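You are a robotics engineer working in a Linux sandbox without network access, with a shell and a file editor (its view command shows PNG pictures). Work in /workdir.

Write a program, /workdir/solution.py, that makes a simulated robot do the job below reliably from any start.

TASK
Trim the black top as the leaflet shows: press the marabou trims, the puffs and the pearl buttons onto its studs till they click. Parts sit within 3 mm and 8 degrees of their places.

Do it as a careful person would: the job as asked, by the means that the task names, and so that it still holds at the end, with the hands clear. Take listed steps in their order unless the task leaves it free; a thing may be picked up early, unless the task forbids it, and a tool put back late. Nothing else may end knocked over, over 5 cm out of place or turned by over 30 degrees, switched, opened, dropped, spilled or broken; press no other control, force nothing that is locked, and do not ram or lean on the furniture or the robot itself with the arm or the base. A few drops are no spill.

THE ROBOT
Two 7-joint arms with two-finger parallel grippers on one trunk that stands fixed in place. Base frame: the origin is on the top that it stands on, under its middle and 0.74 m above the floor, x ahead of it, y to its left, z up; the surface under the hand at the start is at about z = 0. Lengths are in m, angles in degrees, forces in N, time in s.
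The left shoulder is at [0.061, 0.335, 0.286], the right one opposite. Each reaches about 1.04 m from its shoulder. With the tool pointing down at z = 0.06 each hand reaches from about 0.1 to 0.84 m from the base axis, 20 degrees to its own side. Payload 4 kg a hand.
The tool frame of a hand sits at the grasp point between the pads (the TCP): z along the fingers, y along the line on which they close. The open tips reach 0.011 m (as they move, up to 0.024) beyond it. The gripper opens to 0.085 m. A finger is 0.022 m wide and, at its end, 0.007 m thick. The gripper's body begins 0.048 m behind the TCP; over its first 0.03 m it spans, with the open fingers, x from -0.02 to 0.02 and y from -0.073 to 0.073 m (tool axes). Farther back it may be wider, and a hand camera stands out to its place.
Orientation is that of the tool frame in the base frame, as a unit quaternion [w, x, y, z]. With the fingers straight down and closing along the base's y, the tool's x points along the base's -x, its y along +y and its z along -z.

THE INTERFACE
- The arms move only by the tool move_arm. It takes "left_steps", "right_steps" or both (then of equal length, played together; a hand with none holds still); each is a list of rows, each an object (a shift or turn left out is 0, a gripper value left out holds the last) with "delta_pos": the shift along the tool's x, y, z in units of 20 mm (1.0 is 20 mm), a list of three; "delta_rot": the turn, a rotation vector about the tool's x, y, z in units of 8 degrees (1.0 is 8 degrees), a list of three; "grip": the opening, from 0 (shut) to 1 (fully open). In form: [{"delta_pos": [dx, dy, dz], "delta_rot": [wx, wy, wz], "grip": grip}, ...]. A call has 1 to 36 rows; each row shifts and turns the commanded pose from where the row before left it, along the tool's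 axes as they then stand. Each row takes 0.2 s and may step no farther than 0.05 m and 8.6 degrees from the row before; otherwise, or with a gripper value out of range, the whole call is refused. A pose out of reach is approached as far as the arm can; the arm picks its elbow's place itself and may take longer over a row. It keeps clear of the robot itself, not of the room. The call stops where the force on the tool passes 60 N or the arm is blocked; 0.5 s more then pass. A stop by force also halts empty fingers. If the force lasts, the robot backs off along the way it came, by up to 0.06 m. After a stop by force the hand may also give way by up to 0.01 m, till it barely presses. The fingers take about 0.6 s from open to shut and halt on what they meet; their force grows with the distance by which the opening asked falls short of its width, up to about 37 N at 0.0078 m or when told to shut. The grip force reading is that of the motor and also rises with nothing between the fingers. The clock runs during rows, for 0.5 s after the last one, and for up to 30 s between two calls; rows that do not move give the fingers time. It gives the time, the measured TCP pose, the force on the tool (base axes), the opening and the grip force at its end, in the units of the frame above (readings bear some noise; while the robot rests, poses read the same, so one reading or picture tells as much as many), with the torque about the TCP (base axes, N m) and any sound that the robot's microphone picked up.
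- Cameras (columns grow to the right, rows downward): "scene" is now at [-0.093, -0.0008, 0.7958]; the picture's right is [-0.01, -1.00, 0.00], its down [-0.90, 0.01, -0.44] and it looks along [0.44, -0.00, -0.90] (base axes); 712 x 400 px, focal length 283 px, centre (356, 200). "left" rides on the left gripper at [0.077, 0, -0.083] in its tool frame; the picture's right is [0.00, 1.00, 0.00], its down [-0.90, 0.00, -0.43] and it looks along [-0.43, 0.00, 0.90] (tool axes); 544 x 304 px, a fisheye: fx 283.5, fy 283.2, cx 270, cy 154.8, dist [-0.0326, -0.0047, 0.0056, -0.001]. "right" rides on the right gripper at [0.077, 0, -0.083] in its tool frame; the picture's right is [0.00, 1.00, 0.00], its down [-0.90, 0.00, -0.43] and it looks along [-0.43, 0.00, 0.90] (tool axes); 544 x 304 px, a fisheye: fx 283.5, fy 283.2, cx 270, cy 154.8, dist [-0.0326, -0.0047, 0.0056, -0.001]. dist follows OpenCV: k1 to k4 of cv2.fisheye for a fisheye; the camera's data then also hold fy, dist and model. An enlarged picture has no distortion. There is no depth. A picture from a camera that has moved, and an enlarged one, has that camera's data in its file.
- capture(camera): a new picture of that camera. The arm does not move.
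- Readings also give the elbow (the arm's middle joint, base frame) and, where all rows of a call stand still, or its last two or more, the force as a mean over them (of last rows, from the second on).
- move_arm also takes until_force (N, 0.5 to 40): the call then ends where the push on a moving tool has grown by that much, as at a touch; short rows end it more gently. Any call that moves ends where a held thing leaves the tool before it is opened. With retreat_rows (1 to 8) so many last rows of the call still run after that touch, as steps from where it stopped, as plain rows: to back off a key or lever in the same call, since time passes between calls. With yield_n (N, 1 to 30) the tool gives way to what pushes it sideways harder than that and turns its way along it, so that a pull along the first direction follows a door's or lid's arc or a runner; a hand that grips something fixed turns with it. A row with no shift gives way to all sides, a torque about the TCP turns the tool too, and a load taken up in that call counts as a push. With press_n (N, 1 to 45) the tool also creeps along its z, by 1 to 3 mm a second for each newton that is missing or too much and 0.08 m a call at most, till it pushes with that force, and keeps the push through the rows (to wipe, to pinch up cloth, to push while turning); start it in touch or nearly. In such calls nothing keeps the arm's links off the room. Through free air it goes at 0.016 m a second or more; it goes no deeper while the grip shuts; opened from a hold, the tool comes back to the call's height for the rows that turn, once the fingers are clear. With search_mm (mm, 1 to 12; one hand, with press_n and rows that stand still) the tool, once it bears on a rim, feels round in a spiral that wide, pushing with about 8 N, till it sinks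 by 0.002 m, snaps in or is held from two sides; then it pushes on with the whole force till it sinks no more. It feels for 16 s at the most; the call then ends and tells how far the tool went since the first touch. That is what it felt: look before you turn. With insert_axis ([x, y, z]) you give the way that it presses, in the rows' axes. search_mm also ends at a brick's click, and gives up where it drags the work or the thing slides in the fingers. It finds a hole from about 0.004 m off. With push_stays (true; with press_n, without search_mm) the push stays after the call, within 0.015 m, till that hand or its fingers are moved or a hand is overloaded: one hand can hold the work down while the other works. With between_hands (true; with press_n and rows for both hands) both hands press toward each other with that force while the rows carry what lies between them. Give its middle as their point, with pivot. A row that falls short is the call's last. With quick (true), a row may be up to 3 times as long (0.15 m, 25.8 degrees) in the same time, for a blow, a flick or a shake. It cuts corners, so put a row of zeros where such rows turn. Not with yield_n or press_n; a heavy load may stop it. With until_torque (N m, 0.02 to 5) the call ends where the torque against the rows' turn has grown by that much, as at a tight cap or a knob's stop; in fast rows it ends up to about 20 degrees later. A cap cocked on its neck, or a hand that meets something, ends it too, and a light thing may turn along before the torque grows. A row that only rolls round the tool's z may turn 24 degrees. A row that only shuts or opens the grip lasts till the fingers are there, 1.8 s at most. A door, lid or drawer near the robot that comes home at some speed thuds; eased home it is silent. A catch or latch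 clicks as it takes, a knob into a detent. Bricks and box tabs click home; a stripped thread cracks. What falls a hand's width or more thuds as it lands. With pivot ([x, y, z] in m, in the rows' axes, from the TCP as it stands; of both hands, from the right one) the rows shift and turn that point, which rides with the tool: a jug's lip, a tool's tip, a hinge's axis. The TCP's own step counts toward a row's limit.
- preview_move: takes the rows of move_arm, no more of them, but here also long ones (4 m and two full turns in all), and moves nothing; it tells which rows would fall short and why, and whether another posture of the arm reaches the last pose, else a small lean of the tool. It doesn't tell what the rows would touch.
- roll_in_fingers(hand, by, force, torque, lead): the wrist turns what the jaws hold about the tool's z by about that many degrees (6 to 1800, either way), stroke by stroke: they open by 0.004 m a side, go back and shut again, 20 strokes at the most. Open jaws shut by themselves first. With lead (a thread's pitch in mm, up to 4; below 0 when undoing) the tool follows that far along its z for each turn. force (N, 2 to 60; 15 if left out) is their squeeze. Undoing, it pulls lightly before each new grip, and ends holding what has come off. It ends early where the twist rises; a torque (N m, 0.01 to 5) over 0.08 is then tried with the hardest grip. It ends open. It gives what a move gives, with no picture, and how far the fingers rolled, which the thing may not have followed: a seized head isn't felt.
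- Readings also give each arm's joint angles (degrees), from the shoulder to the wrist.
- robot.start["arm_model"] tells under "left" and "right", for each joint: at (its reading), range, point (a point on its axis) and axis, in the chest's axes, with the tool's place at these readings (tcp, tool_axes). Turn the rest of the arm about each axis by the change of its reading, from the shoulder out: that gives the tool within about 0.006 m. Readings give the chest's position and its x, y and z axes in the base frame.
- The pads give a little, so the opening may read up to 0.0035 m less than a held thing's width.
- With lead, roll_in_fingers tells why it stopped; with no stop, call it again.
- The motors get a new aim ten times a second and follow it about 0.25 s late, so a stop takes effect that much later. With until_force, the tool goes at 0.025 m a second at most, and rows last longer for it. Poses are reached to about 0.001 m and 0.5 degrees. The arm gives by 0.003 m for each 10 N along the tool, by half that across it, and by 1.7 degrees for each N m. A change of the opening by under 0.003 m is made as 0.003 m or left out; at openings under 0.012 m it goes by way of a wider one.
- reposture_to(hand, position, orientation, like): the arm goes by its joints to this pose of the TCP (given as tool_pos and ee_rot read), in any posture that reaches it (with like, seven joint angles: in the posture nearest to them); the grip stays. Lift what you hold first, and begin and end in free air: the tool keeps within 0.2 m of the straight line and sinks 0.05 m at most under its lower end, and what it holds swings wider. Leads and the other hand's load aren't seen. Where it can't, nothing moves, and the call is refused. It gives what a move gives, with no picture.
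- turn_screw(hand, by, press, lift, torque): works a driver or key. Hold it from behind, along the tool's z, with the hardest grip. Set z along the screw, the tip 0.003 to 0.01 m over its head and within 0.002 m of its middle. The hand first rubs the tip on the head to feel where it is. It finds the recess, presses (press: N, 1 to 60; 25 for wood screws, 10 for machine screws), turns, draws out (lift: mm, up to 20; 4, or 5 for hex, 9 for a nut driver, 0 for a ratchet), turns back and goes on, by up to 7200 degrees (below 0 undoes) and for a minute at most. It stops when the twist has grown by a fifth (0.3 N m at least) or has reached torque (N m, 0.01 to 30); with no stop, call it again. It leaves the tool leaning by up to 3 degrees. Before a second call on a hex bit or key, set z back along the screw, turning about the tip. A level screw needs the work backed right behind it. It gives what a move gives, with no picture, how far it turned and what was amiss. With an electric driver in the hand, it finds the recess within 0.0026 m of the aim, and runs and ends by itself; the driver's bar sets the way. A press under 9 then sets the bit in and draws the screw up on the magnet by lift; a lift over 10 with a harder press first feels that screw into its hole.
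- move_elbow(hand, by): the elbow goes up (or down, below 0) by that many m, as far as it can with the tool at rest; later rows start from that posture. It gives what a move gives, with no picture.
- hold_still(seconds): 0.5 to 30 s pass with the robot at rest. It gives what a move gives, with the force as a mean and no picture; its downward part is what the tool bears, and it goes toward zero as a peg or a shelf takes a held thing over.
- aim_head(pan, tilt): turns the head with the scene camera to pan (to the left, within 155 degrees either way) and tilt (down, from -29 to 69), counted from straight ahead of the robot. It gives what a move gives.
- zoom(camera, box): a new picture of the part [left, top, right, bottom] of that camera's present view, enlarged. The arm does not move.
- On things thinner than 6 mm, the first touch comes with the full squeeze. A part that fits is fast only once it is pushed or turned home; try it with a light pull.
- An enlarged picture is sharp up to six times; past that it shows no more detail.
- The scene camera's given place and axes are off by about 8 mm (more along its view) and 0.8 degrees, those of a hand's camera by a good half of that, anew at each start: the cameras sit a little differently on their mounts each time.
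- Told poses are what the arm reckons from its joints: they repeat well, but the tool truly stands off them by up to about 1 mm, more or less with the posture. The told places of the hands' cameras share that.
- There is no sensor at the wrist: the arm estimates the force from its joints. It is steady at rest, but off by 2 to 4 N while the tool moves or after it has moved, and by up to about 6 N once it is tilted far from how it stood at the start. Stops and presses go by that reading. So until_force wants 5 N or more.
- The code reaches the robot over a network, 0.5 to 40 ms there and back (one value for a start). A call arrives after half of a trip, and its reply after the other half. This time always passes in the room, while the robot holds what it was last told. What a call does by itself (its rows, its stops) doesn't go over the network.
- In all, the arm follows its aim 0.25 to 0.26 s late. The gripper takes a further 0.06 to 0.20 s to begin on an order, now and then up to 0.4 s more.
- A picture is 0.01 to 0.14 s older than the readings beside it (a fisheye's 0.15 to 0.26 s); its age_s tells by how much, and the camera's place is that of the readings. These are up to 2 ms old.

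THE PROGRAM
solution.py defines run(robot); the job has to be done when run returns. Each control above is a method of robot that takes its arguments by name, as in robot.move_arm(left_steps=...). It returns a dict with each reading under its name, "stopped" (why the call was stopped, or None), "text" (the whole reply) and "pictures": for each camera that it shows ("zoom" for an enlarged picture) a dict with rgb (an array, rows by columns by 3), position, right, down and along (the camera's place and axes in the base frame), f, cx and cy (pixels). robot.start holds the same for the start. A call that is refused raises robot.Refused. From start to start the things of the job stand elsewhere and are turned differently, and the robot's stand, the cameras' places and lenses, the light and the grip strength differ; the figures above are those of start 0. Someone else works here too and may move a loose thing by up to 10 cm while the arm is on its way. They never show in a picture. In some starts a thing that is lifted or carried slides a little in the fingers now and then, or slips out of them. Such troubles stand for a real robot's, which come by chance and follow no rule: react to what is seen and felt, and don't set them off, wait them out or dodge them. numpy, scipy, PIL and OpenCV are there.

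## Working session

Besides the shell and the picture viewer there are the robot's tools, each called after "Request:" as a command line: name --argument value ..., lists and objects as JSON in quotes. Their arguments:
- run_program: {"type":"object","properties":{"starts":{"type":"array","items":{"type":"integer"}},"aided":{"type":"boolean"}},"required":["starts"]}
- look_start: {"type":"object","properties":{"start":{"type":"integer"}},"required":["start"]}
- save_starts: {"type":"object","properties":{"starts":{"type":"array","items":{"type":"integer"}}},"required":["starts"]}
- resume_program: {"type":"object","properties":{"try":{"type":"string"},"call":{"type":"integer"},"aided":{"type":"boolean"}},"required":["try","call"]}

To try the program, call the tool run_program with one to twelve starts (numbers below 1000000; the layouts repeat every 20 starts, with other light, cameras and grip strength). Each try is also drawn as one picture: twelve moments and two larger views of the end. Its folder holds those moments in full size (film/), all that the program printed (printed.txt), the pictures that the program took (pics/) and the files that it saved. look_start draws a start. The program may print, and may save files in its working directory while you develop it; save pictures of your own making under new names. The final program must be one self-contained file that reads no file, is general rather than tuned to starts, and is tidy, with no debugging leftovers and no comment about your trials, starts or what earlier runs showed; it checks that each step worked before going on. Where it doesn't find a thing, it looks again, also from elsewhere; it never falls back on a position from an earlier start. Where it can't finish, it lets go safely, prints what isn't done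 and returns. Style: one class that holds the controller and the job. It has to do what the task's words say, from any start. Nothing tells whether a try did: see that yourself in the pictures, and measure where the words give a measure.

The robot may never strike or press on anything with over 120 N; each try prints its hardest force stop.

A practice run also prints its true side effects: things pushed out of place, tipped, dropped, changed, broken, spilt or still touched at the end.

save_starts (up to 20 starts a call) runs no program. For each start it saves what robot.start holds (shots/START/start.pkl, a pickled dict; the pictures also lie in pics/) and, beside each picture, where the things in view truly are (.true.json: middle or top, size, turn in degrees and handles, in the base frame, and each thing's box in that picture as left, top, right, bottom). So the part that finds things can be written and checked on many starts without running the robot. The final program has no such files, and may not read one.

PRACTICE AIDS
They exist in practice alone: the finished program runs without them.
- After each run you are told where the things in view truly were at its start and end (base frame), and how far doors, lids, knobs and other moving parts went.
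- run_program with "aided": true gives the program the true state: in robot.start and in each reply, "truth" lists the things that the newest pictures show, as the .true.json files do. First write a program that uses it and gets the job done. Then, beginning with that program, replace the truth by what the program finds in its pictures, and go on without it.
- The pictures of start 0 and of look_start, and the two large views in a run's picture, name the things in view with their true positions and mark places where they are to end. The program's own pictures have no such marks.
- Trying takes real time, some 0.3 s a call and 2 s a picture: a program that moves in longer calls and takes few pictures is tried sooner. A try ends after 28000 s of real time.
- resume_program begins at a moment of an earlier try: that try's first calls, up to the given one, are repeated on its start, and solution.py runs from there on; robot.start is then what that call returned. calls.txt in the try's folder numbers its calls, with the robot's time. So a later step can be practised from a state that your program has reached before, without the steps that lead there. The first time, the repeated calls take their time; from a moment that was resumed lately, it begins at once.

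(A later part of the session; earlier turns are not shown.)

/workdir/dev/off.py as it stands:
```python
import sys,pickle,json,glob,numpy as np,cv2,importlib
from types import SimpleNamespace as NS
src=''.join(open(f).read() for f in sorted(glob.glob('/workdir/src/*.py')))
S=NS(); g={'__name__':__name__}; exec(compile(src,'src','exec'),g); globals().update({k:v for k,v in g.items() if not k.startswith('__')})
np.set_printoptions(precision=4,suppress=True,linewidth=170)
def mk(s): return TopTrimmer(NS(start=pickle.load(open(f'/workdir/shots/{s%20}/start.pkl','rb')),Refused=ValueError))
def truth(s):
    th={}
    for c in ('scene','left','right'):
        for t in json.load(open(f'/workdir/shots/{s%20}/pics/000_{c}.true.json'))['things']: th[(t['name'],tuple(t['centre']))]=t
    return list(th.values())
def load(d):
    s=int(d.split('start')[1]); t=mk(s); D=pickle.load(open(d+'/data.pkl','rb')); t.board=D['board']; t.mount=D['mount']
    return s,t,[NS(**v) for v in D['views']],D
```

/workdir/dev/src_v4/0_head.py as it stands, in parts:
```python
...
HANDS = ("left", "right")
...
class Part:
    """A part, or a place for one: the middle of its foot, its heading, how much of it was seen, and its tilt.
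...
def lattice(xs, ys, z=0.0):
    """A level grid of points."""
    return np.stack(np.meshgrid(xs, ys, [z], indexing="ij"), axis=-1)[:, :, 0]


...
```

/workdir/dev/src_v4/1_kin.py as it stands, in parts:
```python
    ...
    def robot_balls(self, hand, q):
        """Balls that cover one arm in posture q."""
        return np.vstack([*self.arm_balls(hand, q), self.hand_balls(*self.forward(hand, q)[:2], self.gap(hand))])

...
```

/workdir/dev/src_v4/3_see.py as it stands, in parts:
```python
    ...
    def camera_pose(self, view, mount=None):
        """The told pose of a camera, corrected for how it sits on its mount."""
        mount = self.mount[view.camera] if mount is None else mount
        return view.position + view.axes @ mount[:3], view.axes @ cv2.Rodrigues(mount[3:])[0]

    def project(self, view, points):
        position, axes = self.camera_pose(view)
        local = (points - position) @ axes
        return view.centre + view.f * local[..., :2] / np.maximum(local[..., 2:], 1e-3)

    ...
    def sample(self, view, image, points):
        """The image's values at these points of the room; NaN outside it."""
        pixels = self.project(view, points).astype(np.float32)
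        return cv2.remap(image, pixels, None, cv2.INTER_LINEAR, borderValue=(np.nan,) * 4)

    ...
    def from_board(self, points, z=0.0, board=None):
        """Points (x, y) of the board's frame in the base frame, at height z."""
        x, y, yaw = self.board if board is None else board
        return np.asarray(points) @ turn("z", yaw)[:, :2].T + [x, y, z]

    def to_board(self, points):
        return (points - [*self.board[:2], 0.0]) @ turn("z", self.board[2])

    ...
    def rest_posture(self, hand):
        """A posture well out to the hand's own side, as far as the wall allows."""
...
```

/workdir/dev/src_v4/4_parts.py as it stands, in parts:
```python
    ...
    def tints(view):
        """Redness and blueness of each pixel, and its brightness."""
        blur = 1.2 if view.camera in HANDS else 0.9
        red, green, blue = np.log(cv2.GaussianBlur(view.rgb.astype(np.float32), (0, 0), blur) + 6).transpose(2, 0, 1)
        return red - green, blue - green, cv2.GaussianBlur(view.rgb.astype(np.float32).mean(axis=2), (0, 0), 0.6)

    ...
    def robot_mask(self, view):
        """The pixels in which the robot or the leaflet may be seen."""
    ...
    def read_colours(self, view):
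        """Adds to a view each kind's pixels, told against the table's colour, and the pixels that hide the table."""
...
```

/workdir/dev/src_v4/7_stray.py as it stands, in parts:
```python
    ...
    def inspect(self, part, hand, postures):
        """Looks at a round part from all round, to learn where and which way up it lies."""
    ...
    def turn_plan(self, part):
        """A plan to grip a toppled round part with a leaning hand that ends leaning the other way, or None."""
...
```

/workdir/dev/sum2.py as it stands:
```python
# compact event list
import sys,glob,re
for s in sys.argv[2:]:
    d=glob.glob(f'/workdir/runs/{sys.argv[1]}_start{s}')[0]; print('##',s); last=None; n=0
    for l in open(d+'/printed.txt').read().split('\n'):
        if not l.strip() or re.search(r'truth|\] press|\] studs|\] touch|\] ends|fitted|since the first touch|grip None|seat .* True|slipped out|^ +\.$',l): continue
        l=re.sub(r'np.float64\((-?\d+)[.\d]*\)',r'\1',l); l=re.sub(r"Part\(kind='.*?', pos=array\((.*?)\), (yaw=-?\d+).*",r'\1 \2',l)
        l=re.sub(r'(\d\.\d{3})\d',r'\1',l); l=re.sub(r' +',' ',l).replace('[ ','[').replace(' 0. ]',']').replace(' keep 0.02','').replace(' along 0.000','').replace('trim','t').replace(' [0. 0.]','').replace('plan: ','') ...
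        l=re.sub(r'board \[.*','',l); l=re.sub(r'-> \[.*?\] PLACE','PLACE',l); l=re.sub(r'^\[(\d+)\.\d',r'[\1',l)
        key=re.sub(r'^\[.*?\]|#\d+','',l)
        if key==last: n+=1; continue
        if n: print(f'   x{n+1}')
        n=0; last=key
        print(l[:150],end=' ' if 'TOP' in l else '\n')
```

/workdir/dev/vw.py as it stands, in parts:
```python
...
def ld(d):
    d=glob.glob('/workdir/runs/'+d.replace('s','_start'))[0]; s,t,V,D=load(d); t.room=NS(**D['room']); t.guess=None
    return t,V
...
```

View /workdir/v/a.png

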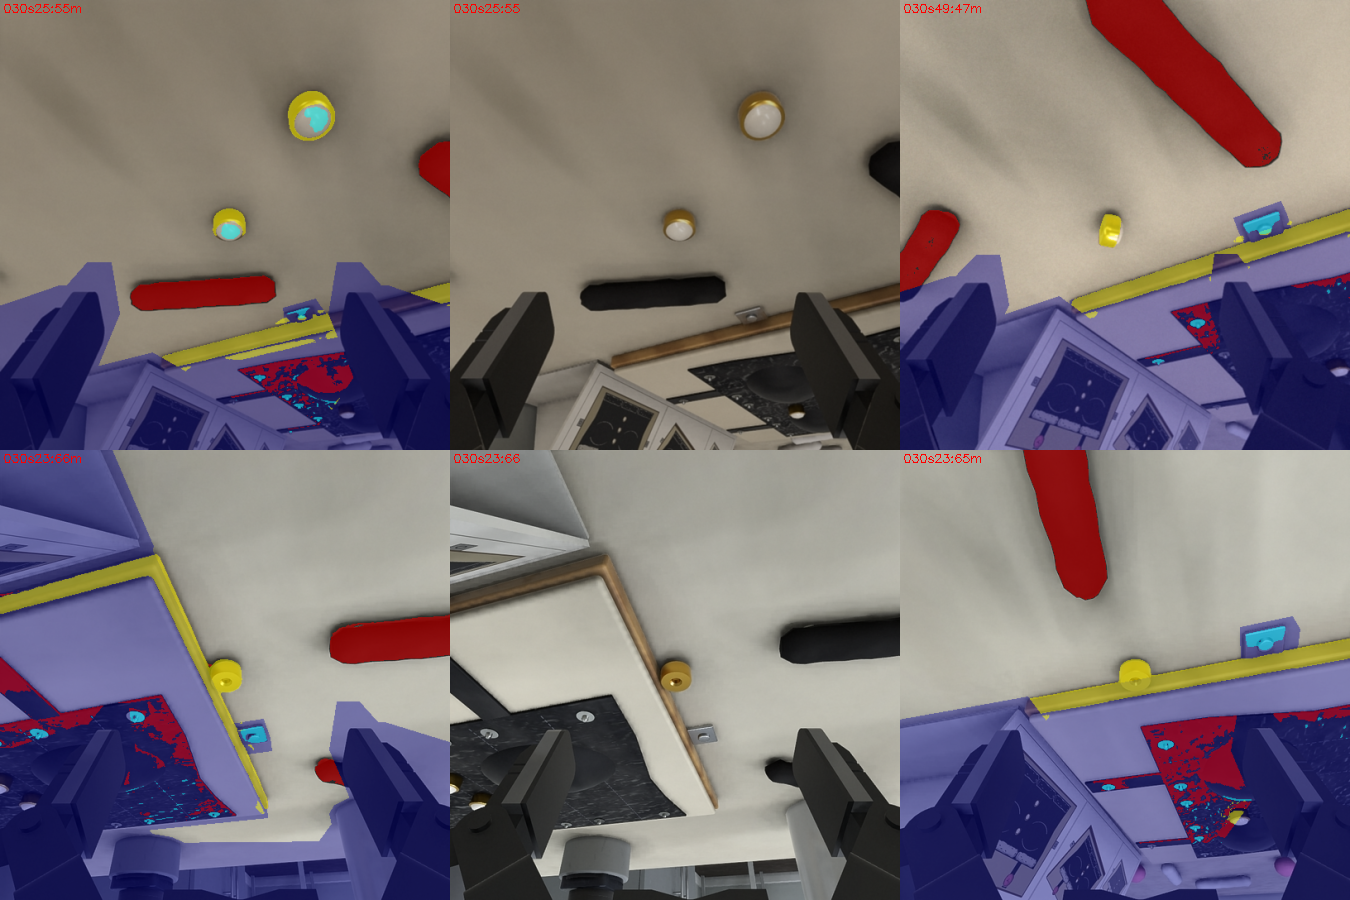

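```bash
cd /workdir/dev; cat > t24.py <<'E'
from vw import *
print([ (x['name'],x['centre'],x.get('size'),x.get('foot_top_z')) for x in truth(3) if 'trim' not in x['name'] and 'button' not in x['name'] and 'puff' not in x['name']])
# fit wood base extents from gold masks in hand views
res={}
for d in ('030s23','030s49','030s25'):
    t,V=ld(d)
    for v in V[1:7]: t.read_colours(v)
    for i,v in enumerate(V[:90]):
        if v.camera=='scene': continue
        t.read_colours(v); red,blue,br=t.tints(v); tr,tb,_=t.table_tint[v.camera]
        gold=np.float32((blue-tb-(red-tr)<-0.2)&(blue-tb<-.08)); gold[t.robot_mask(v)]=np.nan
        eye=t.to_board(t.camera_pose(v)[0])
        for name,ax,sg,edge,span in (('right',1,-1,.204,np.r_[-.11:-.04:.002,.03:.14:.002]),('left',1,1,.204,np.r_[-.11:-.04:.002,.03:.14:.002]),('front',0,-1,.134,np.r_[-.18:.18:.004])):
            if sg*eye[ax]<edge+0.015: continue
            out=np.arange(edge-.01,edge+.02,.00025)
            g=lattice(sg*out,span)[...,:2]
            if ax==1: g=g[...,::-1]
            p=t.sample(v,gold,t.from_board(g,0.0))
            ok=np.isfinite(p).all(axis=0)
            if ok.sum()<25: continue
            m=p[:,ok].mean(axis=1)
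            if m.max()>.9: res.setdefault(name,[]).append((round(out[np.where(m>.5)[0].max()],4),round(sg*eye[ax]-edge,2)))
for k in res: print(k,res[k][:25])
E
python3 t24.py | sed 's/np.float64//g'
```

```text
[]
left [((0.2092), (0.23)), ((0.21), (0.08))]
right [((0.21), (0.17)), ((0.21), (0.06)), ((0.21), (0.17)), ((0.2098), (0.06)), ((0.2095), (0.17)), ((0.21), (0.06)), ((0.2098), (0.17)), ((0.2098), (0.06)), ((0.2095), (0.17)), ((0.209), (0.1)), ((0.2075), (0.22)), ((0.209), (0.1)), ((0.2088), (0.08)), ((0.208), (0.2)), ((0.2088), (0.08)), ((0.2082), (0.2)), ((0.209), (0.08)), ((0.208), (0.14)), ((0.2095), (0.02)), ((0.208), (0.14)), ((0.2092), (0.02)), ((0.2088), (0.14)), ((0.2095), (0.02)), ((0.2085), (0.14)), ((0.2092), (0.02))]
```

```bash
cd /workdir/dev; cat > t24.py <<'E'
from vw import *
print([ (x['name'][:30],x['centre'],x.get('size'),x.get('foot_top_z')) for x in truth(3)][:40][-4:]); print({x['name'] for x in truth(3)})
res={}
for d in ('030s23','030s49'):
    t,V=ld(d)
    for v in V[1:7]: t.read_colours(v)
    for i,v in enumerate(V[:70]):
        t.read_colours(v); red,blue,br=t.tints(v); tr,tb,_=t.table_tint[v.camera]
        gold=np.float32((blue-tb-(red-tr)<-0.2)&(blue-tb<-.08)); gold[t.robot_mask(v)]=np.nan
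        eye=t.to_board(t.camera_pose(v)[0])
        for name,ax,sg,edge,span in (('right',1,-1,.204,np.r_[-.11:-.04:.002,.03:.14:.002]),('front',0,-1,.134,np.r_[-.18:.18:.004])):
            if sg*eye[ax]<edge+0.05: continue
            out=np.arange(edge-.04,edge+.02,.00025)
            g=lattice(sg*out,span)[...,:2]
            if ax==1: g=g[...,::-1]
            p=t.sample(v,gold,t.from_board(g,0.0))
            ok=np.isfinite(p).all(axis=0)
            if ok.sum()<25: continue
            m=p[:,ok].mean(axis=1)
            if m.max()>.9:
                w=np.where(m>.5)[0]; inner=out[w.min()]; h=eye[2]*(edge-inner)/(sg*eye[ax]-inner)
                res.setdefault(name,[]).append((round(out[w.max()],4),round(h,4)))
for k in res: print(k,res[k][:12])
E
python3 t24.py | sed 's/np.float64//g'
```

```text
[('pearl button', [0.297, -0.358, 0.007], [0.02, 0.02, 0.013], [0.0, 0.013]), ('pearl button', [0.451, -0.343, 0.007], [0.02, 0.02, 0.013], [0.0, 0.013]), ('pearl button', [0.218, -0.418, 0.007], [0.02, 0.02, 0.013], [0.0, 0.013]), ('trimming leaflet', [0.539, 0.004, 0.133], [0.42, 0.193, 0.265], [0.0, 0.265])]
{'trimming leaflet', 'marabou puff', 'pearl button', 'marabou trim'}
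front [((0.1383), (0.006)), ((0.1378), (-0.0009)), ((0.1385), (0.0036)), ((0.1385), (0.0036)), ((0.1388), (0.0046)), ((0.1385), (0.0036)), ((0.1385), (0.0036)), ((0.1385), (0.0046)), ((0.1383), (0.0018)), ((0.1385), (0.0036)), ((0.1385), (0.0036)), ((0.1385), (0.0046))]
right [((0.21), (0.0106)), ((0.21), (0.0051)), ((0.2075), (0.013)), ((0.208), (0.0127)), ((0.2088), (0.0092)), ((0.2082), (0.0126)), ((0.209), (0.0093)), ((0.208), (0.012)), ((0.208), (0.012)), ((0.2088), (0.0114)), ((0.2085), (0.0115))]
```

```bash
cd /workdir; awk '/\[ 1113|\[1113/{f=1} f{print} /1175/{if(f)exit}' runs/030_start49/printed.txt | cut -c1-190; echo; grep -n -B12 -A8 "60 N\|force" runs/030_start54/printed.txt | grep -v "grip None" | awk '/7[6-9][0-9]\.[0-9]|80[0-9]\.[0-9]|truth|!/' | cut -c1-230 | sed -n 1,200p | grep -A30 -m1 " 76[0-9]\.[0-9] s\| 77[0-9]\.[0-9] s"
```

```text
[1113.1 s] the puff lies upright
[1113.1 s] plan: #209 puff [0.4482 0.2821 0.    ] yaw 0 tilt 0 -> [0.5058 0.0953 0.0237] PLACE left [0. 0.] along 0.000 keep 0.02
      #210 truth u puff [0.446, 0.283, 0.017] in tool [-1.  1. 13.] yaw 164.0 tilt 41 z [-0.009, 0.042]
[1123.5 s] ends [-0. -2.]
[1124.7 s] grip None gap 0.0327 force 35.9
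      #211 truth u puff [0.447, 0.284, 0.017] in tool [-1. -0. 13.] yaw 165.0 tilt 40 z [-0.009, 0.042]
[1125.7 s] ends [-0.4 -2.6]
      #212 truth u puff [0.504, 0.096, 0.073] in tool [-1. -0. 13.] yaw 165.0 tilt 40 z [0.047, 0.098]
[1129.8 s] studs [ 0.8 -0.6 -0. ]
[1135.2 s] touch [-0.5 -1.   7.1] F [1.0, -0.6, 1.7]
[1136.8 s] touch [-0.7 -0.9  7. ] F [1.5, -1.8, 1.5]
      ! move_arm 1145.0 ['the left tool went since the first touch: [-0.0016, -0.0015, -0.0006]', 'stopped in row 6 (left hand): it sank and bears again, or is held from two sides; the comma
[1145.0 s] press 15 {'search_mm': 4}: [0.5052 0.0914 0.054 ] F [0.7, -0.2, 1.2] gap 0.0327 fast False []
[1146.8 s] press 15 : [0.5054 0.0911 0.0539] F [0.3, 0.0, 12.5] gap 0.0327 fast False []
[1148.5 s] press 25 : [0.5061 0.0913 0.0533] F [0.2, 0.5, 22.6] gap 0.0323 fast False []
[1150.2 s] press 35 : [0.5085 0.0892 0.0503] F [3.0, -2.0, 31.9] gap 0.0323 fast False []
[1151.9 s] press 45 : [0.5102 0.0881 0.0463] F [0.2, -1.2, 45.5] gap 0.0319 fast False []
[1153.6 s] press 5 : [0.509  0.0886 0.0467] F [3.1, -2.2, 7.2] gap 0.0319 fast False []
[1161.8 s] press 15 : [0.5071 0.0953 0.0503] F [-1.4, 0.0, 14.9] gap 0.0319 fast False []
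[1163.5 s] press 25 : [0.5076 0.0953 0.0502] F [-1.9, -0.1, 25.5] gap 0.0319 fast False []
[1165.3 s] press 35 : [0.5111 0.0923 0.0471] F [3.2, -2.7, 31.3] gap 0.0319 fast False []
[1167.0 s] press 5 : [0.5086 0.0941 0.0472] F [3.2, -1.6, 6.2] gap 0.0319 fast False []
[1167.0 s] seat puff True off [ 1.   0.4 -5.5]
[1168.3 s] TAMP
[1175.1 s] the puff hasn't clicked

119-[ 772.1 s] touch [ 0.9 -0.1  8.9] F [0.6, 0.5, 1.1]
120-[ 773.3 s] touch [ 0.1 -0.4  8.9] F [0.9, 1.2, 0.9]
121-[ 774.5 s] touch [ 0.3 -0.6  8.8] F [1.0, 1.6, 0.6]
122-[ 774.5 s] TOP 17.8
123-[ 775.6 s] plan: #144 white trim [0.4371 0.3305 0.    ] yaw 167 tilt 0 -> [0.3901 0.1669 0.0237] PLACE left [0. 0.] along 0.000 keep 0.02
124-      #145 truth u trim [0.438, 0.332, 0.01] in tool [ 1. -0. 18.] yaw -12.0 tilt 135 z [-0.004, 0.025]
125-[ 788.1 s] ends [-0.6 -3. ]
126:      ! move_arm 789.4 ['stopped in row 1 (left hand): the force on the tool passed its limit at 60 N (the readings are from after the stop); the commanded pose is now the mea']
128-      #146 truth u trim [0.438, 0.33, 0.011] in tool [ 1.  1. 19.] yaw -13.0 tilt 119 z [-0.003, 0.026]
129-[ 790.4 s] ends [-0.6 -1.4]
130-[ 795.6 s] DROP white trim at [0.4033 0.2141 0.0747] 11/17 gap 0.0
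132-[ 796.5 s] the white trim has slipped out of the fingers
133-[ 802.6 s] stray #154 white trim score 0.02 None
134-[ 802.6 s] plan: #154 white trim [0.433  0.2624 0.    ] yaw 134 tilt None -> [0.4367 0.3698 0.    ] spot left [0. 0.] along 0.042 keep 0.02
157-      #202 truth u trim [0.399, -0.261, 0.01] in tool [-3. -0. 18.] yaw -5.0 tilt 0 z [0.0, 0.019]
160-      #203 truth u trim [0.399, -0.262, 0.01] in tool [-3.  1. 18.] yaw -4.0 tilt 0 z [0.0, 0.019]
162-      #204 truth u trim [0.208, 0.165, 0.058] in tool [-2. -0. 18.] yaw 90.0 tilt 0 z [0.048, 0.067]
163-      #205 truth u trim [0.233, 0.164, 0.057] in tool [-3. -1. 18.] yaw 89.0 tilt 0 z [0.047, 0.066]
172-      #210 truth u trim [0.441, -0.394, 0.01] in tool [ 1. -2. 18.] yaw 82.0 tilt 0 z [0.0, 0.019]
175-      #211 truth u trim [0.442, -0.395, 0.01] in tool [-0. -1. 18.] yaw 82.0 tilt 0 z [0.0, 0.019]
184-      #220 truth u trim [0.4, -0.185, 0.01] in tool [-2. -0. 21.] yaw 175.0 tilt 0 z [0.0, 0.019]
187-      #221 truth u trim [0.399, -0.185, 0.01] in tool [-1.  0. 20.] yaw 175.0 tilt 0 z [0.0, 0.019]
189-      #222 truth u trim [0.207, 0.047, 0.057] in tool [-0.  0. 20.] yaw -90.0 tilt 0 z [0.048, 0.067]
202-      #228 truth u trim [0.442, -0.395, 0.01] in tool [-1.  0. 18.] yaw 81.0 tilt 0 z [0.0, 0.019]
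205-      #229 truth u trim [0.441, -0.395, 0.01] in tool [-1. -1. 18.] yaw 82.0 tilt 0 z [0.0, 0.019]
218-      #240 truth u trim [0.355, -0.268, 0.01] in tool [-2.  0. 18.] yaw -45.0 tilt 0 z [0.0, 0.019]
221-      #241 truth u trim [0.354, -0.268, 0.01] in tool [-3.  1. 18.] yaw -45.0 tilt 0 z [0.0, 0.019]
223-      #242 truth u trim [0.206, -0.07, 0.058] in tool [-2.  0. 18.] yaw 90.0 tilt 1 z [0.049, 0.068]
224-      #243 truth u trim [0.231, -0.07, 0.058] in tool [-2.  0. 19.] yaw 90.0 tilt 1 z [0.049, 0.068]
233-      #248 truth u puff [0.557, 0.316, 0.014] in tool [ 1.  0. 14.] yaw -166.0 tilt 0 z [0.0, 0.028]
236-      #249 truth u puff [0.556, 0.316, 0.014] in tool [ 1. -1. 14.] yaw -166.0 tilt 0 z [0.0, 0.028]
```

```bash
cd /workdir/dev; cat > t23.py <<'E'
from vw import *
for d,rng,nm,c in (('030s23',range(165,200),'white trim',(.346,.32)),('030s25',range(208,240),'black trim',(.355,-.379))):
    t,V=ld(d); print(d,t.board)
    for i in rng:
        v=V[i]
        if v.camera=='scene': continue
        print(i,round(v.t),v.tools[v.camera][0][:2],[(x['centre'],x['yaw'],x['tilt']) for x in v.truth or [] if 'trim' in x['name'][-5:] and x['centre'][2]<.02 and np.linalg.norm(np.array(x['centre'][:2])-v.tools[v.camera][0][:2])<.07])
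E
python3 t23.py
```

```text
030s23 [ 0.2663  0.0001 -0.0078]
165 875 [0.3468 0.32  ] [([0.346, 0.32, 0.01], 100.0, 180)]
166 895 [0.3516 0.3225] [([0.352, 0.322, 0.01], 100.0, 135)]
167 907 [0.3712 0.3252] []
171 916 [0.346  0.3208] []
172 934 [0.3503 0.3215] [([0.35, 0.322, 0.01], 100.0, 135)]
173 946 [0.3702 0.3258] []
177 955 [0.3439 0.3207] []
178 973 [0.3482 0.3215] [([0.348, 0.322, 0.01], 100.0, 135)]
179 985 [0.3676 0.3252] [([0.341, 0.321, 0.01], 100.0, 180)]
180 1003 [0.3461 0.322 ] [([0.347, 0.322, 0.01], 100.0, 135)]
181 1016 [0.3666 0.3259] [([0.339, 0.321, 0.01], 100.0, 180)]
185 1024 [0.3408 0.3209] [([0.339, 0.321, 0.01], 100.0, 180)]
186 1042 [0.3451 0.3224] [([0.346, 0.322, 0.01], 100.0, 135)]
187 1055 [0.3657 0.3256] [([0.338, 0.32, 0.01], 100.0, 180)]
191 1063 [0.3391 0.3211] [([0.338, 0.32, 0.01], 100.0, 180)]
192 1081 [0.3451 0.3217] [([0.344, 0.322, 0.01], 100.0, 135)]
193 1094 [0.3634 0.3254] []
197 1102 [0.3383 0.3218] []
198 1120 [0.3428 0.3229] [([0.334, 0.321, 0.01], 100.0, 180)]
199 1139 [0.3398 0.3224] [([0.34, 0.322, 0.01], 100.0, 135)]
030s25 [ 0.3159 -0.0996 -0.0133]
208 1106 [ 0.316  -0.4999] [([0.315, -0.501, 0.01], -108.0, 0)]
209 1110 [ 0.3168 -0.5005] [([0.315, -0.501, 0.01], -108.0, 0)]
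210 1113 [ 0.3168 -0.5005] [([0.316, -0.501, 0.01], -108.0, 0)]
211 1120 [ 0.2044 -0.1002] []
215 1149 [ 0.3473 -0.3556] [([0.347, -0.356, 0.01], -162.0, 180)]
216 1168 [ 0.3495 -0.3634] [([0.348, -0.362, 0.01], -162.0, 135)]
217 1180 [ 0.3551 -0.3819] [([0.345, -0.354, 0.01], -162.0, 180)]
218 1199 [ 0.3485 -0.3609] [([0.346, -0.361, 0.01], -162.0, 135)]
219 1212 [ 0.354 -0.381] [([0.344, -0.353, 0.01], -162.0, 180)]
220 1231 [ 0.3476 -0.3599] [([0.343, -0.358, 0.01], -162.0, 135)]
221 1244 [ 0.3502 -0.3779] [([0.341, -0.35, 0.01], -162.0, 180)]
225 1273 [ 0.3427 -0.3577] [([0.342, -0.358, 0.01], -162.0, 135)]
226 1285 [ 0.3505 -0.3774] [([0.347, -0.373, 0.012], -162.0, 54)]
227 1297 [ 0.3545 -0.3923] [([0.351, -0.385, 0.01], -162.0, 0)]
228 1324 [ 0.3512 -0.3851] [([0.35, -0.385, 0.01], -162.0, 0)]
229 1328 [ 0.3521 -0.3844] [([0.35, -0.385, 0.01], -162.0, 0)]
237 1354 [ 0.3522 -0.409 ] [([0.353, -0.409, 0.01], 134.0, 0)]
238 1378 [ 0.3367 -0.3913] [([0.353, -0.409, 0.01], 134.0, 0)]
239 1382 [ 0.3481 -0.4069] [([0.353, -0.409, 0.01], 134.0, 0)]
```

```bash
cd /workdir/dev; cat > t25.py <<'E'
# collect inspect triples with truth
from vw import *
import re
out=[]
for d in sorted(glob.glob('/workdir/runs/0[23]*_start*')):
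    try: txt=open(d+'/printed.txt').read()
    except: continue
    ev=re.findall(r'\[ *([\d.]+) s\] the (puff|button) lies (\w+)',txt)
    if not ev or not glob.glob(d+'/data.pkl'): continue
    s,t,V,D=load(d); t.room=NS(**D['room'])
    for tm,kind,res in ev:
        idx=[i for i,v in enumerate(V) if v.t<=float(tm)+.06][-3:]
        vs=[V[i] for i in idx]
        aim=np.mean([v.tools[v.camera][0]+v.tools[v.camera][1]@[-.01,0,.1] for v in vs],axis=0)
        tr=[x for v in vs for x in v.truth or [] if kind in x['name'] and np.linalg.norm(np.array(x['centre'][:2])-aim[:2])<.03]
        x=tr[0] if tr else None
        print(d[-11:],idx,kind,res,x and (x['centre'],x['yaw'],x['tilt']))
        out.append(dict(d=d,idx=idx,kind=kind,res=res,truth=x,aim=aim,views=[vars(v) for v in vs],board=t.board,mount=t.mount,room=D['room'],s=s,calib=[vars(v) for v in V[1:7]]))
pickle.dump(out,open('/workdir/v/inspect.pkl','wb'))
E
python3 t25.py
```

```text
025_start11 [45, 46, 47] button upright ([0.385, -0.279, 0.007], -110.0, 0)
025_start16 [113, 114, 115] puff upright ([0.475, 0.318, 0.014], 46.0, 0)
/025_start3 [41, 42, 43] button upright ([0.346, 0.281, 0.007], -87.0, 0)
029_start38 [90, 91, 92] puff upright ([0.525, 0.401, 0.014], -75.0, 0)
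029_start38 [106, 107, 108] puff upright ([0.278, 0.498, 0.014], -57.0, 0)
030_start23 [42, 43, 44] button upright ([0.346, 0.281, 0.007], -88.0, 0)
030_start23 [55, 56, 57] button toppled ([0.377, 0.391, 0.01], 74.0, 90)
030_start23 [286, 287, 288] puff upright ([0.348, 0.279, 0.017], -113.0, 47)
030_start25 [33, 34, 35] button toppled ([0.474, -0.421, 0.007], 174.0, 180)
030_start25 [37, 38, 39] button toppled ([0.479, -0.42, 0.01], -150.0, 90)
030_start25 [41, 42, 43] button upright ([0.481, -0.417, 0.007], -96.0, 0)
030_start25 [55, 56, 57] button upright ([0.312, -0.457, 0.007], -95.0, 0)
030_start25 [264, 265, 266] puff toppled ([0.438, 0.174, 0.014], 19.0, 180)
030_start25 [268, 269, 270] puff toppled ([0.439, 0.175, 0.018], -14.0, 90)
030_start25 [272, 273, 274] puff toppled ([0.436, 0.18, 0.018], -13.0, 90)
030_start25 [276, 277, 278] puff toppled ([0.437, 0.18, 0.017], -11.0, 90)
030_start25 [280, 281, 282] puff toppled ([0.436, 0.18, 0.017], -10.0, 90)
030_start25 [284, 285, 286] puff toppled ([0.436, 0.18, 0.017], -10.0, 90)
030_start25 [288, 289, 290] puff toppled ([0.436, 0.179, 0.018], -10.0, 90)
030_start25 [292, 293, 294] puff toppled ([0.437, 0.181, 0.018], -10.0, 90)
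030_start25 [296, 297, 298] puff toppled ([0.438, 0.182, 0.018], -8.0, 90)
030_start25 [300, 301, 302] puff toppled ([0.437, 0.178, 0.018], -11.0, 90)
030_start25 [304, 305, 306] puff toppled ([0.436, 0.18, 0.017], -10.0, 90)
030_start25 [308, 309, 310] puff toppled ([0.436, 0.18, 0.018], -9.0, 90)
030_start25 [312, 313, 314] puff toppled ([0.436, 0.18, 0.017], -10.0, 90)
030_start25 [316, 317, 318] puff toppled ([0.436, 0.18, 0.017], -10.0, 90)
030_start27 [46, 47, 48] button upright ([0.383, -0.315, 0.007], -88.0, 0)
030_start27 [60, 61, 62] button upright ([0.348, -0.279, 0.007], -93.0, 0)
030_start27 [279, 280, 281] puff upright ([0.352, -0.277, 0.014], 61.0, 0)
030_start40 [43, 44, 45] button upright ([0.446, -0.544, 0.007], 144.0, 0)
030_start40 [53, 54, 55] button upright ([0.357, -0.418, 0.007], -39.0, 0)
030_start40 [62, 63, 64] button upright ([0.303, -0.44, 0.007], -42.0, 0)
030_start40 [76, 77, 78] button upright ([0.321, -0.42, 0.007], -7.0, 0)
030_start40 [236, 237, 238] puff toppled ([0.402, -0.378, 0.014], -29.0, 180)
030_start40 [240, 241, 242] puff toppled ([0.401, -0.379, 0.018], 30.0, 90)
030_start40 [244, 245, 246] puff upright ([0.402, -0.381, 0.014], 85.0, 0)
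030_start40 [257, 258, 259] puff toppled ([0.419, -0.37, 0.014], -66.0, 180)
030_start40 [261, 262, 263] puff toppled ([0.419, -0.368, 0.018], -150.0, 90)
030_start40 [265, 266, 267] puff upright ([0.419, -0.369, 0.014], 135.0, 0)
030_start49 [39, 40, 41] button toppled ([0.38, -0.299, 0.007], 12.0, 180)
030_start49 [43, 44, 45] button toppled ([0.448, -0.279, 0.007], 13.0, 180)
030_start49 [47, 48, 49] button toppled ([0.45, -0.276, 0.01], 42.0, 90)
030_start49 [193, 194, 195] puff upright ([0.447, 0.282, 0.017], 162.0, 42)
030_start49 [206, 207, 208] puff upright ([0.446, 0.283, 0.017], 164.0, 41)
030_start49 [220, 221, 222] puff upright ([0.447, 0.279, 0.017], -74.0, 42)
030_start52 [273, 274, 275] puff upright ([0.447, 0.281, 0.017], -156.0, 47)
030_start52 [287, 288, 289] puff toppled ([0.448, 0.278, 0.016], 172.0, 130)
030_start52 [297, 298, 299] puff upright ([0.457, 0.276, 0.017], -156.0, 41)
030_start52 [311, 312, 313] puff upright ([0.449, 0.279, 0.017], -148.0, 42)
030_start52 [325, 326, 327] puff upright ([0.455, 0.277, 0.017], -174.0, 47)
030_start52 [332, 333, 334] puff upright ([0.436, 0.289, 0.017], -173.0, 41)
030_start52 [339, 340, 341] puff upright ([0.447, 0.289, 0.017], 179.0, 42)
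030_start52 [353, 354, 355] puff toppled ([0.45, 0.277, 0.014], -173.0, 180)
030_start52 [357, 358, 359] puff toppled ([0.451, 0.278, 0.018], 150.0, 90)
030_start52 [361, 362, 363] puff upright ([0.452, 0.28, 0.014], 115.0, 0)
030_start54 [41, 42, 43] button upright ([0.274, -0.217, 0.007], -6.0, 0)
030_start54 [263, 264, 265] puff upright ([0.34, 0.37, 0.014], 21.0, 0)
```

```bash
cd /workdir/dev; cat > t26.py <<'E'
from vw import *
I=pickle.load(open('/workdir/v/inspect.pkl','rb'))
sel=[e for e in I if e['kind']=='puff']
pick=[]
for want in (0,47,42,41,90,130,180):
    pick+=[e for e in sel if e['truth'][2 if 0 else 'tilt']==want][:1]
pick+=[e for e in sel if e['truth']['tilt']==0][1:2]
rows=[]
for e in pick:
    t=mk(e['s']); t.board=e['board']; t.mount=e['mount']; row=[]
    for v in e['views']:
        v=NS(**v); c=np.array(e['truth']['centre']); px=t.project(v,c); r=0.028*v.f/np.linalg.norm(c-v.position)
        M=np.array([[110/r,0,110-px[0]*110/r],[0,110/r,110-px[1]*110/r]])
        im=cv2.warpAffine(v.rgb[...,::-1].copy(),M,(220,220),flags=cv2.INTER_CUBIC); cv2.putText(im,f"{e['truth']['tilt']}",(3,15),0,.5,(0,0,255)); cv2.circle(im,(110,110),2,(0,255,0)); row.append(im)
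    rows.append(np.hstack(row))
cv2.imwrite('/workdir/v/a.png',np.vstack([np.hstack(rows[i:i+2]) for i in range(0,8,2)]))
E
python3 t26.py
```

```text
(no output)
```

View /workdir/v/a.png

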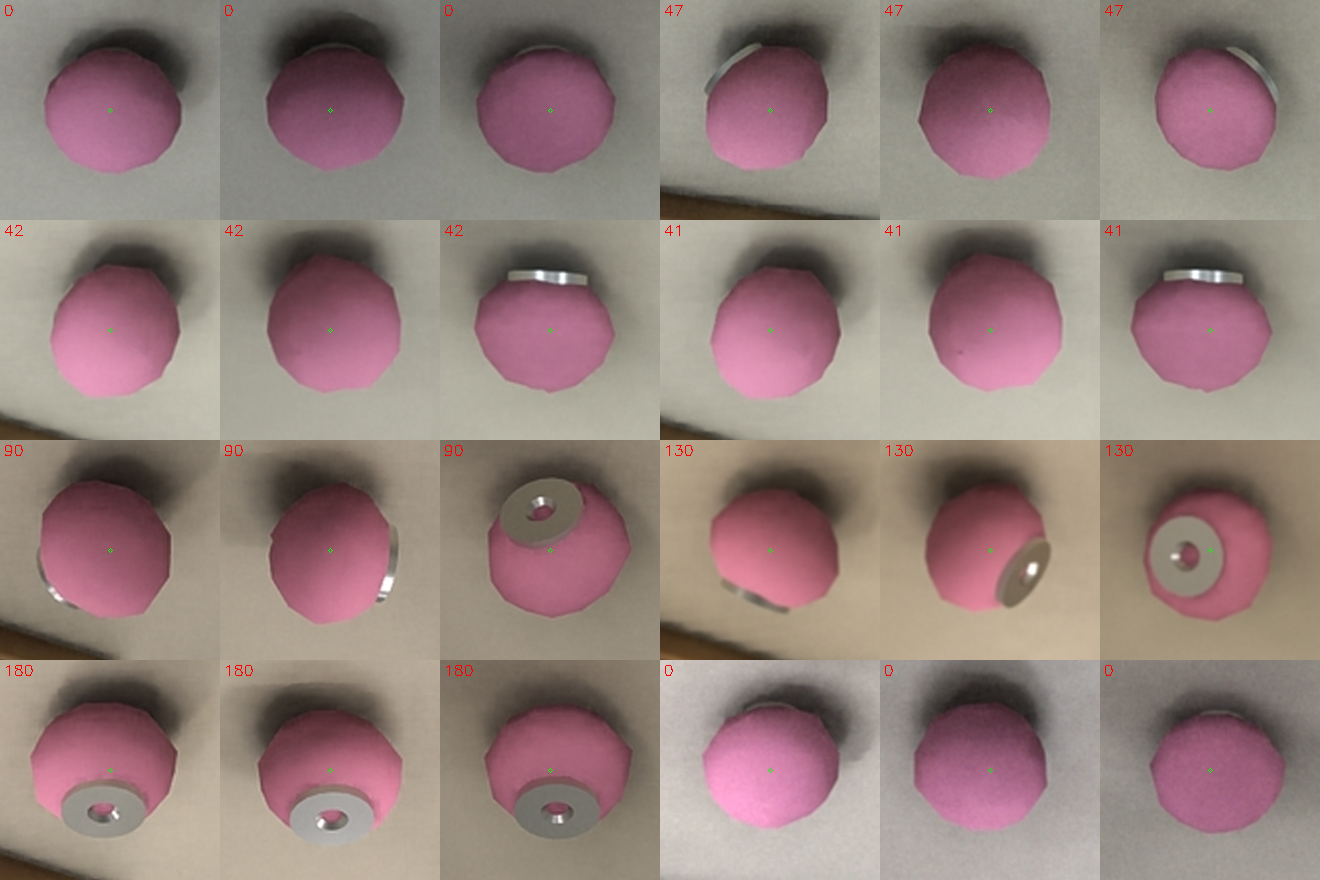

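```bash
cd /workdir/dev; cat ed.py; python3 sum2.py 030 25 | grep -v PLACE | tail -22 | cut -c1-170; cat > t23.py <<'E'
from vw import *
t,V=ld('030s25')
for i in (271,274,275,279): print(i,[(p['kind'],p['pos'].round(3).tolist(),p['tilt'],round(p['yaw'])) for p in V[i].parts])
E
python3 t23.py
```

```text
def sub(f,a,b,n=1):
    f='/workdir/src/'+f; s=open(f).read(); assert s.count(a)>=1,(f,a); open(f,'w').write(s.replace(a,b) if n==0 else s.replace(a,b,n))
def cut(f,a,b,new=''):
    f='/workdir/src/'+f; s=open(f).read(); i=s.index(a); j=s.index(b,i) if b else len(s); open(f,'w').write(s[:i]+new+s[j:])
[1720] #279 puff [0.434 0.181] yaw 80 tilt 90 -> [0.436 0.180] spot left
[1786] the puff lies toppled
[1786] #283 puff [0.434 0.180] yaw 80 tilt 90 -> [0.436 0.180] spot left
[1849] the puff lies toppled
[1849] #287 puff [0.434 0.180] yaw 80 tilt 90 -> [0.436 0.180] spot left
[1913] the puff lies toppled
[1913] #291 puff [0.434 0.18] yaw 80 tilt 90 -> [0.436 0.180] spot left
[1976] the puff lies toppled
[1976] #295 puff [0.435 0.181] yaw 80 tilt 90 -> [0.436 0.180] spot left
[2039] the puff lies toppled
[2039] #299 puff [0.435 0.182] yaw 80 tilt 90 -> [0.436 0.180] spot left
[2101] the puff lies toppled
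[2101] #303 puff [0.434 0.178] yaw 80 tilt 90 -> [0.436 0.180] spot left
[2165] the puff lies toppled
[2165] #307 puff [0.434 0.179] yaw 80 tilt 90 -> [0.436 0.180] spot left
[2230] the puff lies toppled
[2230] #311 puff [0.434 0.18] yaw 80 tilt 90 -> [0.436 0.180] spot left
[2295] the puff lies toppled
[2295] #315 puff [0.434 0.180] yaw 80 tilt 90 -> [0.436 0.180] spot left
[2360] the puff lies toppled
[2360] #319 puff [0.434 0.180] yaw 80 tilt 90 -> [0.436 0.180] spot left
Not done: button, puff.
271 [('button', [0.328, -0.321, 0.0], None, 0), ('button', [0.245, -0.501, 0.0], None, 0), ('white trim', [0.358, -0.426, 0.0], None, 92), ('puff', [0.437, 0.175, 0.0], 90, 80)]
274 [('button', [0.328, -0.321, 0.0], None, 0), ('button', [0.245, -0.501, 0.0], None, 0), ('white trim', [0.358, -0.426, 0.0], None, 92), ('puff', [0.429, 0.18, 0.0], None, 0)]
275 [('button', [0.328, -0.321, 0.0], None, 0), ('button', [0.245, -0.501, 0.0], None, 0), ('white trim', [0.358, -0.426, 0.0], None, 92), ('puff', [0.434, 0.18, 0.0], 90, 80)]
279 [('button', [0.328, -0.321, 0.0], None, 0), ('button', [0.245, -0.501, 0.0], None, 0), ('white trim', [0.358, -0.426, 0.0], None, 92), ('puff', [0.434, 0.181, 0.0], 90, 80)]
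```

```bash
cd /workdir/dev; cat > t23.py <<'E'
from vw import *
t,V=ld('030s25'); v=V[275]
t.parts=[Part(**p) for p in v.parts]; t.placed=[Part(**p) for p in v.placed]
for h in HANDS: t.resting[h]=t.robot_balls(h,t.rest_posture(h))
p=t.parts[-1]; print(t.room,t.board)
t.parts=t.parts[:-1]
for dx in (0,.002):
  for yaw in (74,80,86,254,260,266,125,35,170):
    P=t.turn_plan(replace(p,yaw=yaw,pos=p.pos+[dx,0,0])); print(dx,yaw,P and (P.hand,P.swing,P.pick.yaw))
E
python3 t23.py
```

```text
namespace(leaflet=array([ 0.5984, -0.1017, -1.0133]), back=np.float64(0.6946826149627674), left=np.float64(0.5441738687936596)) [ 0.3159 -0.0996 -0.0133]
0 74 ('left', 90, np.float64(74.0))
0 80 None
0 86 ('left', 90, np.float64(86.0))
0 254 None
0 260 None
0 266 None
0 125 None
0 35 None
0 170 None
0.002 74 ('left', 90, np.float64(74.00000000000001))
0.002 80 None
0.002 86 ('left', 90, np.float64(86.0))
0.002 254 None
0.002 260 None
0.002 266 None
0.002 125 None
0.002 35 None
0.002 170 None
```

```bash
cd /workdir/dev; python3 sum2.py 030 52 | grep -v PLACE | tail -22 | cut -c1-150;  python3 sum2.py 030 23 | grep -v PLACE | tail -12 | cut -c1-150; python3 sum2.py 030 54 | grep -v PLACE | cut -c1-150
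```

```text
[1735] TAMP
[1750] the puff hasn't clicked
[1755] stray #324 puff score 0.48 [0.507, 0.090, 0.021] yaw=0
[1755] #324 puff [0.507 0.090 0.021] yaw 0 tilt None -> [0.446 0.280] spot left
[1801] the puff lies upright
[1885] seat puff False off [4.7 1.2 18. ]
[1885] the puff won't go on, and goes back for a new grip
[1921] the puff lies upright
[2005] seat puff False off [6.3 -0.3 19.1]
[2005] the puff won't go on, and goes back for a new grip
[2036] the puff lies upright
[2088] TAMP
 ! move_arm 2091.7 ['stopped in row 1 (left hand): the held thing left the tool; the commanded pose is now the measured one']
[2095] the puff hasn't clicked
[2100] stray #352 puff score 0.81 [0.504, 0.055, 0.021] yaw=0
[2100] #352 puff [0.504 0.055 0.021] yaw 0 tilt None -> [0.446 0.280] spot left
[2148] the puff lies toppled
[2148] turn: #356 puff [0.450 0.277] yaw 0 tilt 180 swing 90 left [45. 0.]
[2203] the puff lies toppled
[2203] turn: #360 puff [0.451 0.278] yaw 240 tilt 90 swing 90 left [45. 0.]
[2259] the puff lies upright
Not done: button, button.
[1570] #277 puff [0.373 0.112 0.021] yaw -0 tilt None -> [0.346 0.280] spot left
[1665] the puff lies upright
[1729] TAMP
 ! move_arm 1732.6 ['stopped in row 1 (left hand): the held thing left the tool; the commanded pose is now the measured one']
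[1736] the puff hasn't clicked
[1742] stray #299 puff score 0.30 None
[1742] search #299 puff
[2160] no loose puff can be found
[2167] stray #339 puff score 0.30 None
[2167] search #339 puff
[2629] no loose puff can be found
Not done: button, puff.
## 54
[144] DROP button at [0.276 -0.115 0.071] 12/23 gap 0.0
 LIES [([0.274, -0.217, 0.007], -6.0, 0)] 
[153] stray #32 button score 0.05 None
[153] #32 button [0.153 -0.295] yaw 0 tilt 0.0 -> [0.356 -0.350] spot left [-17. 0.] along 0.003
[266] the button lies upright
[288] DROP button at [0.269 -0.178 0.071] 3/17 gap 0.0
 ! move_arm 289.1 ['heard: thud']
 LIES [] 
[297] stray #54 button score 0.05 None
[297] search #54 button
[512] there is no room to stand the button up
   x11
[643] DROP white t at [0.381 0.103 0.077 ] 16/21 gap 0.0
 LIES [([0.372, 0.155, 0.031], -87.0, 0)] 
[651] stray #126 white t score 1.00 [0.370, 0.155, 0.021] yaw=89
[651] #126 white t [0.370 0.155 0.021] yaw 90 tilt None -> [0.436 0.329] spot left along 0.042
[669] grip the fingers didn't get gap 0.0 force 26.2
[672] the fingers didn't get the white t
[681] stray #134 white t score 0.91 [0.446, 0.126, 0.021] yaw=77
[681] #134 white t [0.446 0.126 0.021] yaw 78 tilt None -> [0.436 0.329] spot left
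 ! move_arm 789.4 ['stopped in row 1 (left hand): the force on the tool passed its limit at 60 N (the readings are from after the stop); the commanded
[795] DROP white t at [0.403 0.214 0.074] 11/17 gap 0.0
 LIES [([0.426, 0.261, 0.028], -49.0, 156)] 
[802] stray #154 white t score 0.02 None
[802] #154 white t [0.433 0.262] yaw 134 tilt None -> [0.436 0.369] spot left along 0.042
[816] the white t isn't seen where it lay
[825] #158 white t [0.442 0.273] yaw 153 tilt None -> [0.436 0.369] spot left along 0.042
[838] the white t isn't seen where it lay
[848] #162 white t [0.432 0.262] yaw 134 tilt None -> [0.436 0.369] spot left along -0.042
[855] the white t isn't seen where it lay
[859] #166 white t [0.432 0.262] yaw 133 tilt None -> [0.436 0.329] spot left [10. 0.] along 0.040
[871] the white t isn't seen where it lay
[880] #170 white t [0.433 0.262] yaw 134 tilt None -> [0.436 0.329] spot left [-10. 0.] along 0.044
[892] the white t isn't seen where it lay
[900] #174 white t [0.433 0.262] yaw 134 tilt None -> [0.436 0.369] spot left [10. 0.] along -0.044
[908] the white t isn't seen where it lay
[912] #178 white t [0.433 0.262] yaw 134 tilt None -> [0.436 0.369] spot left [-10. 0.] along -0.040
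[920] the white t isn't seen where it lay
[924] #182 white t [0.433 0.262] yaw 134 tilt None -> [0.436 0.329] spot left [-10. 0.] along 0.027
[936] the white t isn't seen where it lay
[944] #186 white t [0.438 0.269] yaw 145 tilt None -> [0.436 0.369] spot left along -0.042
[952] the white t isn't seen where it lay
[955] #190 white t [0.421 0.258] yaw 127 tilt None -> [0.436 0.369] spot right [-10. -26.] along 0.043 keep 0.008
[971] the white t isn't seen where it lay
[982] #194 white t [0.439 0.268] yaw 145 tilt None -> [0.436 0.329] spot left [10. 0.] along 0.040
[995] the white t isn't seen where it lay
[1065] DROP black t at [0.434 -0.378 0.075] 2/29 gap 0.0
 LIES [([0.442, -0.395, 0.01], 81.0, 0)] 
[1071] stray #219 black t score 0.12 None
[1149] DROP black t at [0.206 -0.066 0.074 ] 24/25 gap 0.0
 LIES [([0.223, -0.091, 0.031], 90.0, 0)] 
[1157] stray #237 black t score 0.92 [0.221, -0.088, 0.021] yaw=89
[1157] #237 black t [0.221 -0.088 0.021] yaw 90 tilt None -> [0.356 -0.270] spot right
[1286] #254 puff [0.173 0.338] yaw 0 tilt 0.0 -> [0.396 0.369] spot right [-17. 0.] along 0.003
[1326] DROP puff at [0.365 0.363 0.086] 16/20 gap 0.0
 LIES [([0.34, 0.37, 0.014], 21.0, 0)] 
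[1344] stray #263 puff score 0.04 None
[1360] the puff lies upright
Not done: button, white t.
```

```bash
cd /workdir/dev; python3 vw.py 2 660 030s23:298 030s49:232 030s54:153 030s54:154 030s54:53 030s54:125 >/dev/null; python3 - <<'E'
import cv2,numpy as np
a=cv2.imread('/workdir/v/a.png'); cv2.imwrite('/workdir/v/a.png',np.vstack([a[:380],a[660:1200],a[1320:1700]]))
E
```

```text
(no output)
```

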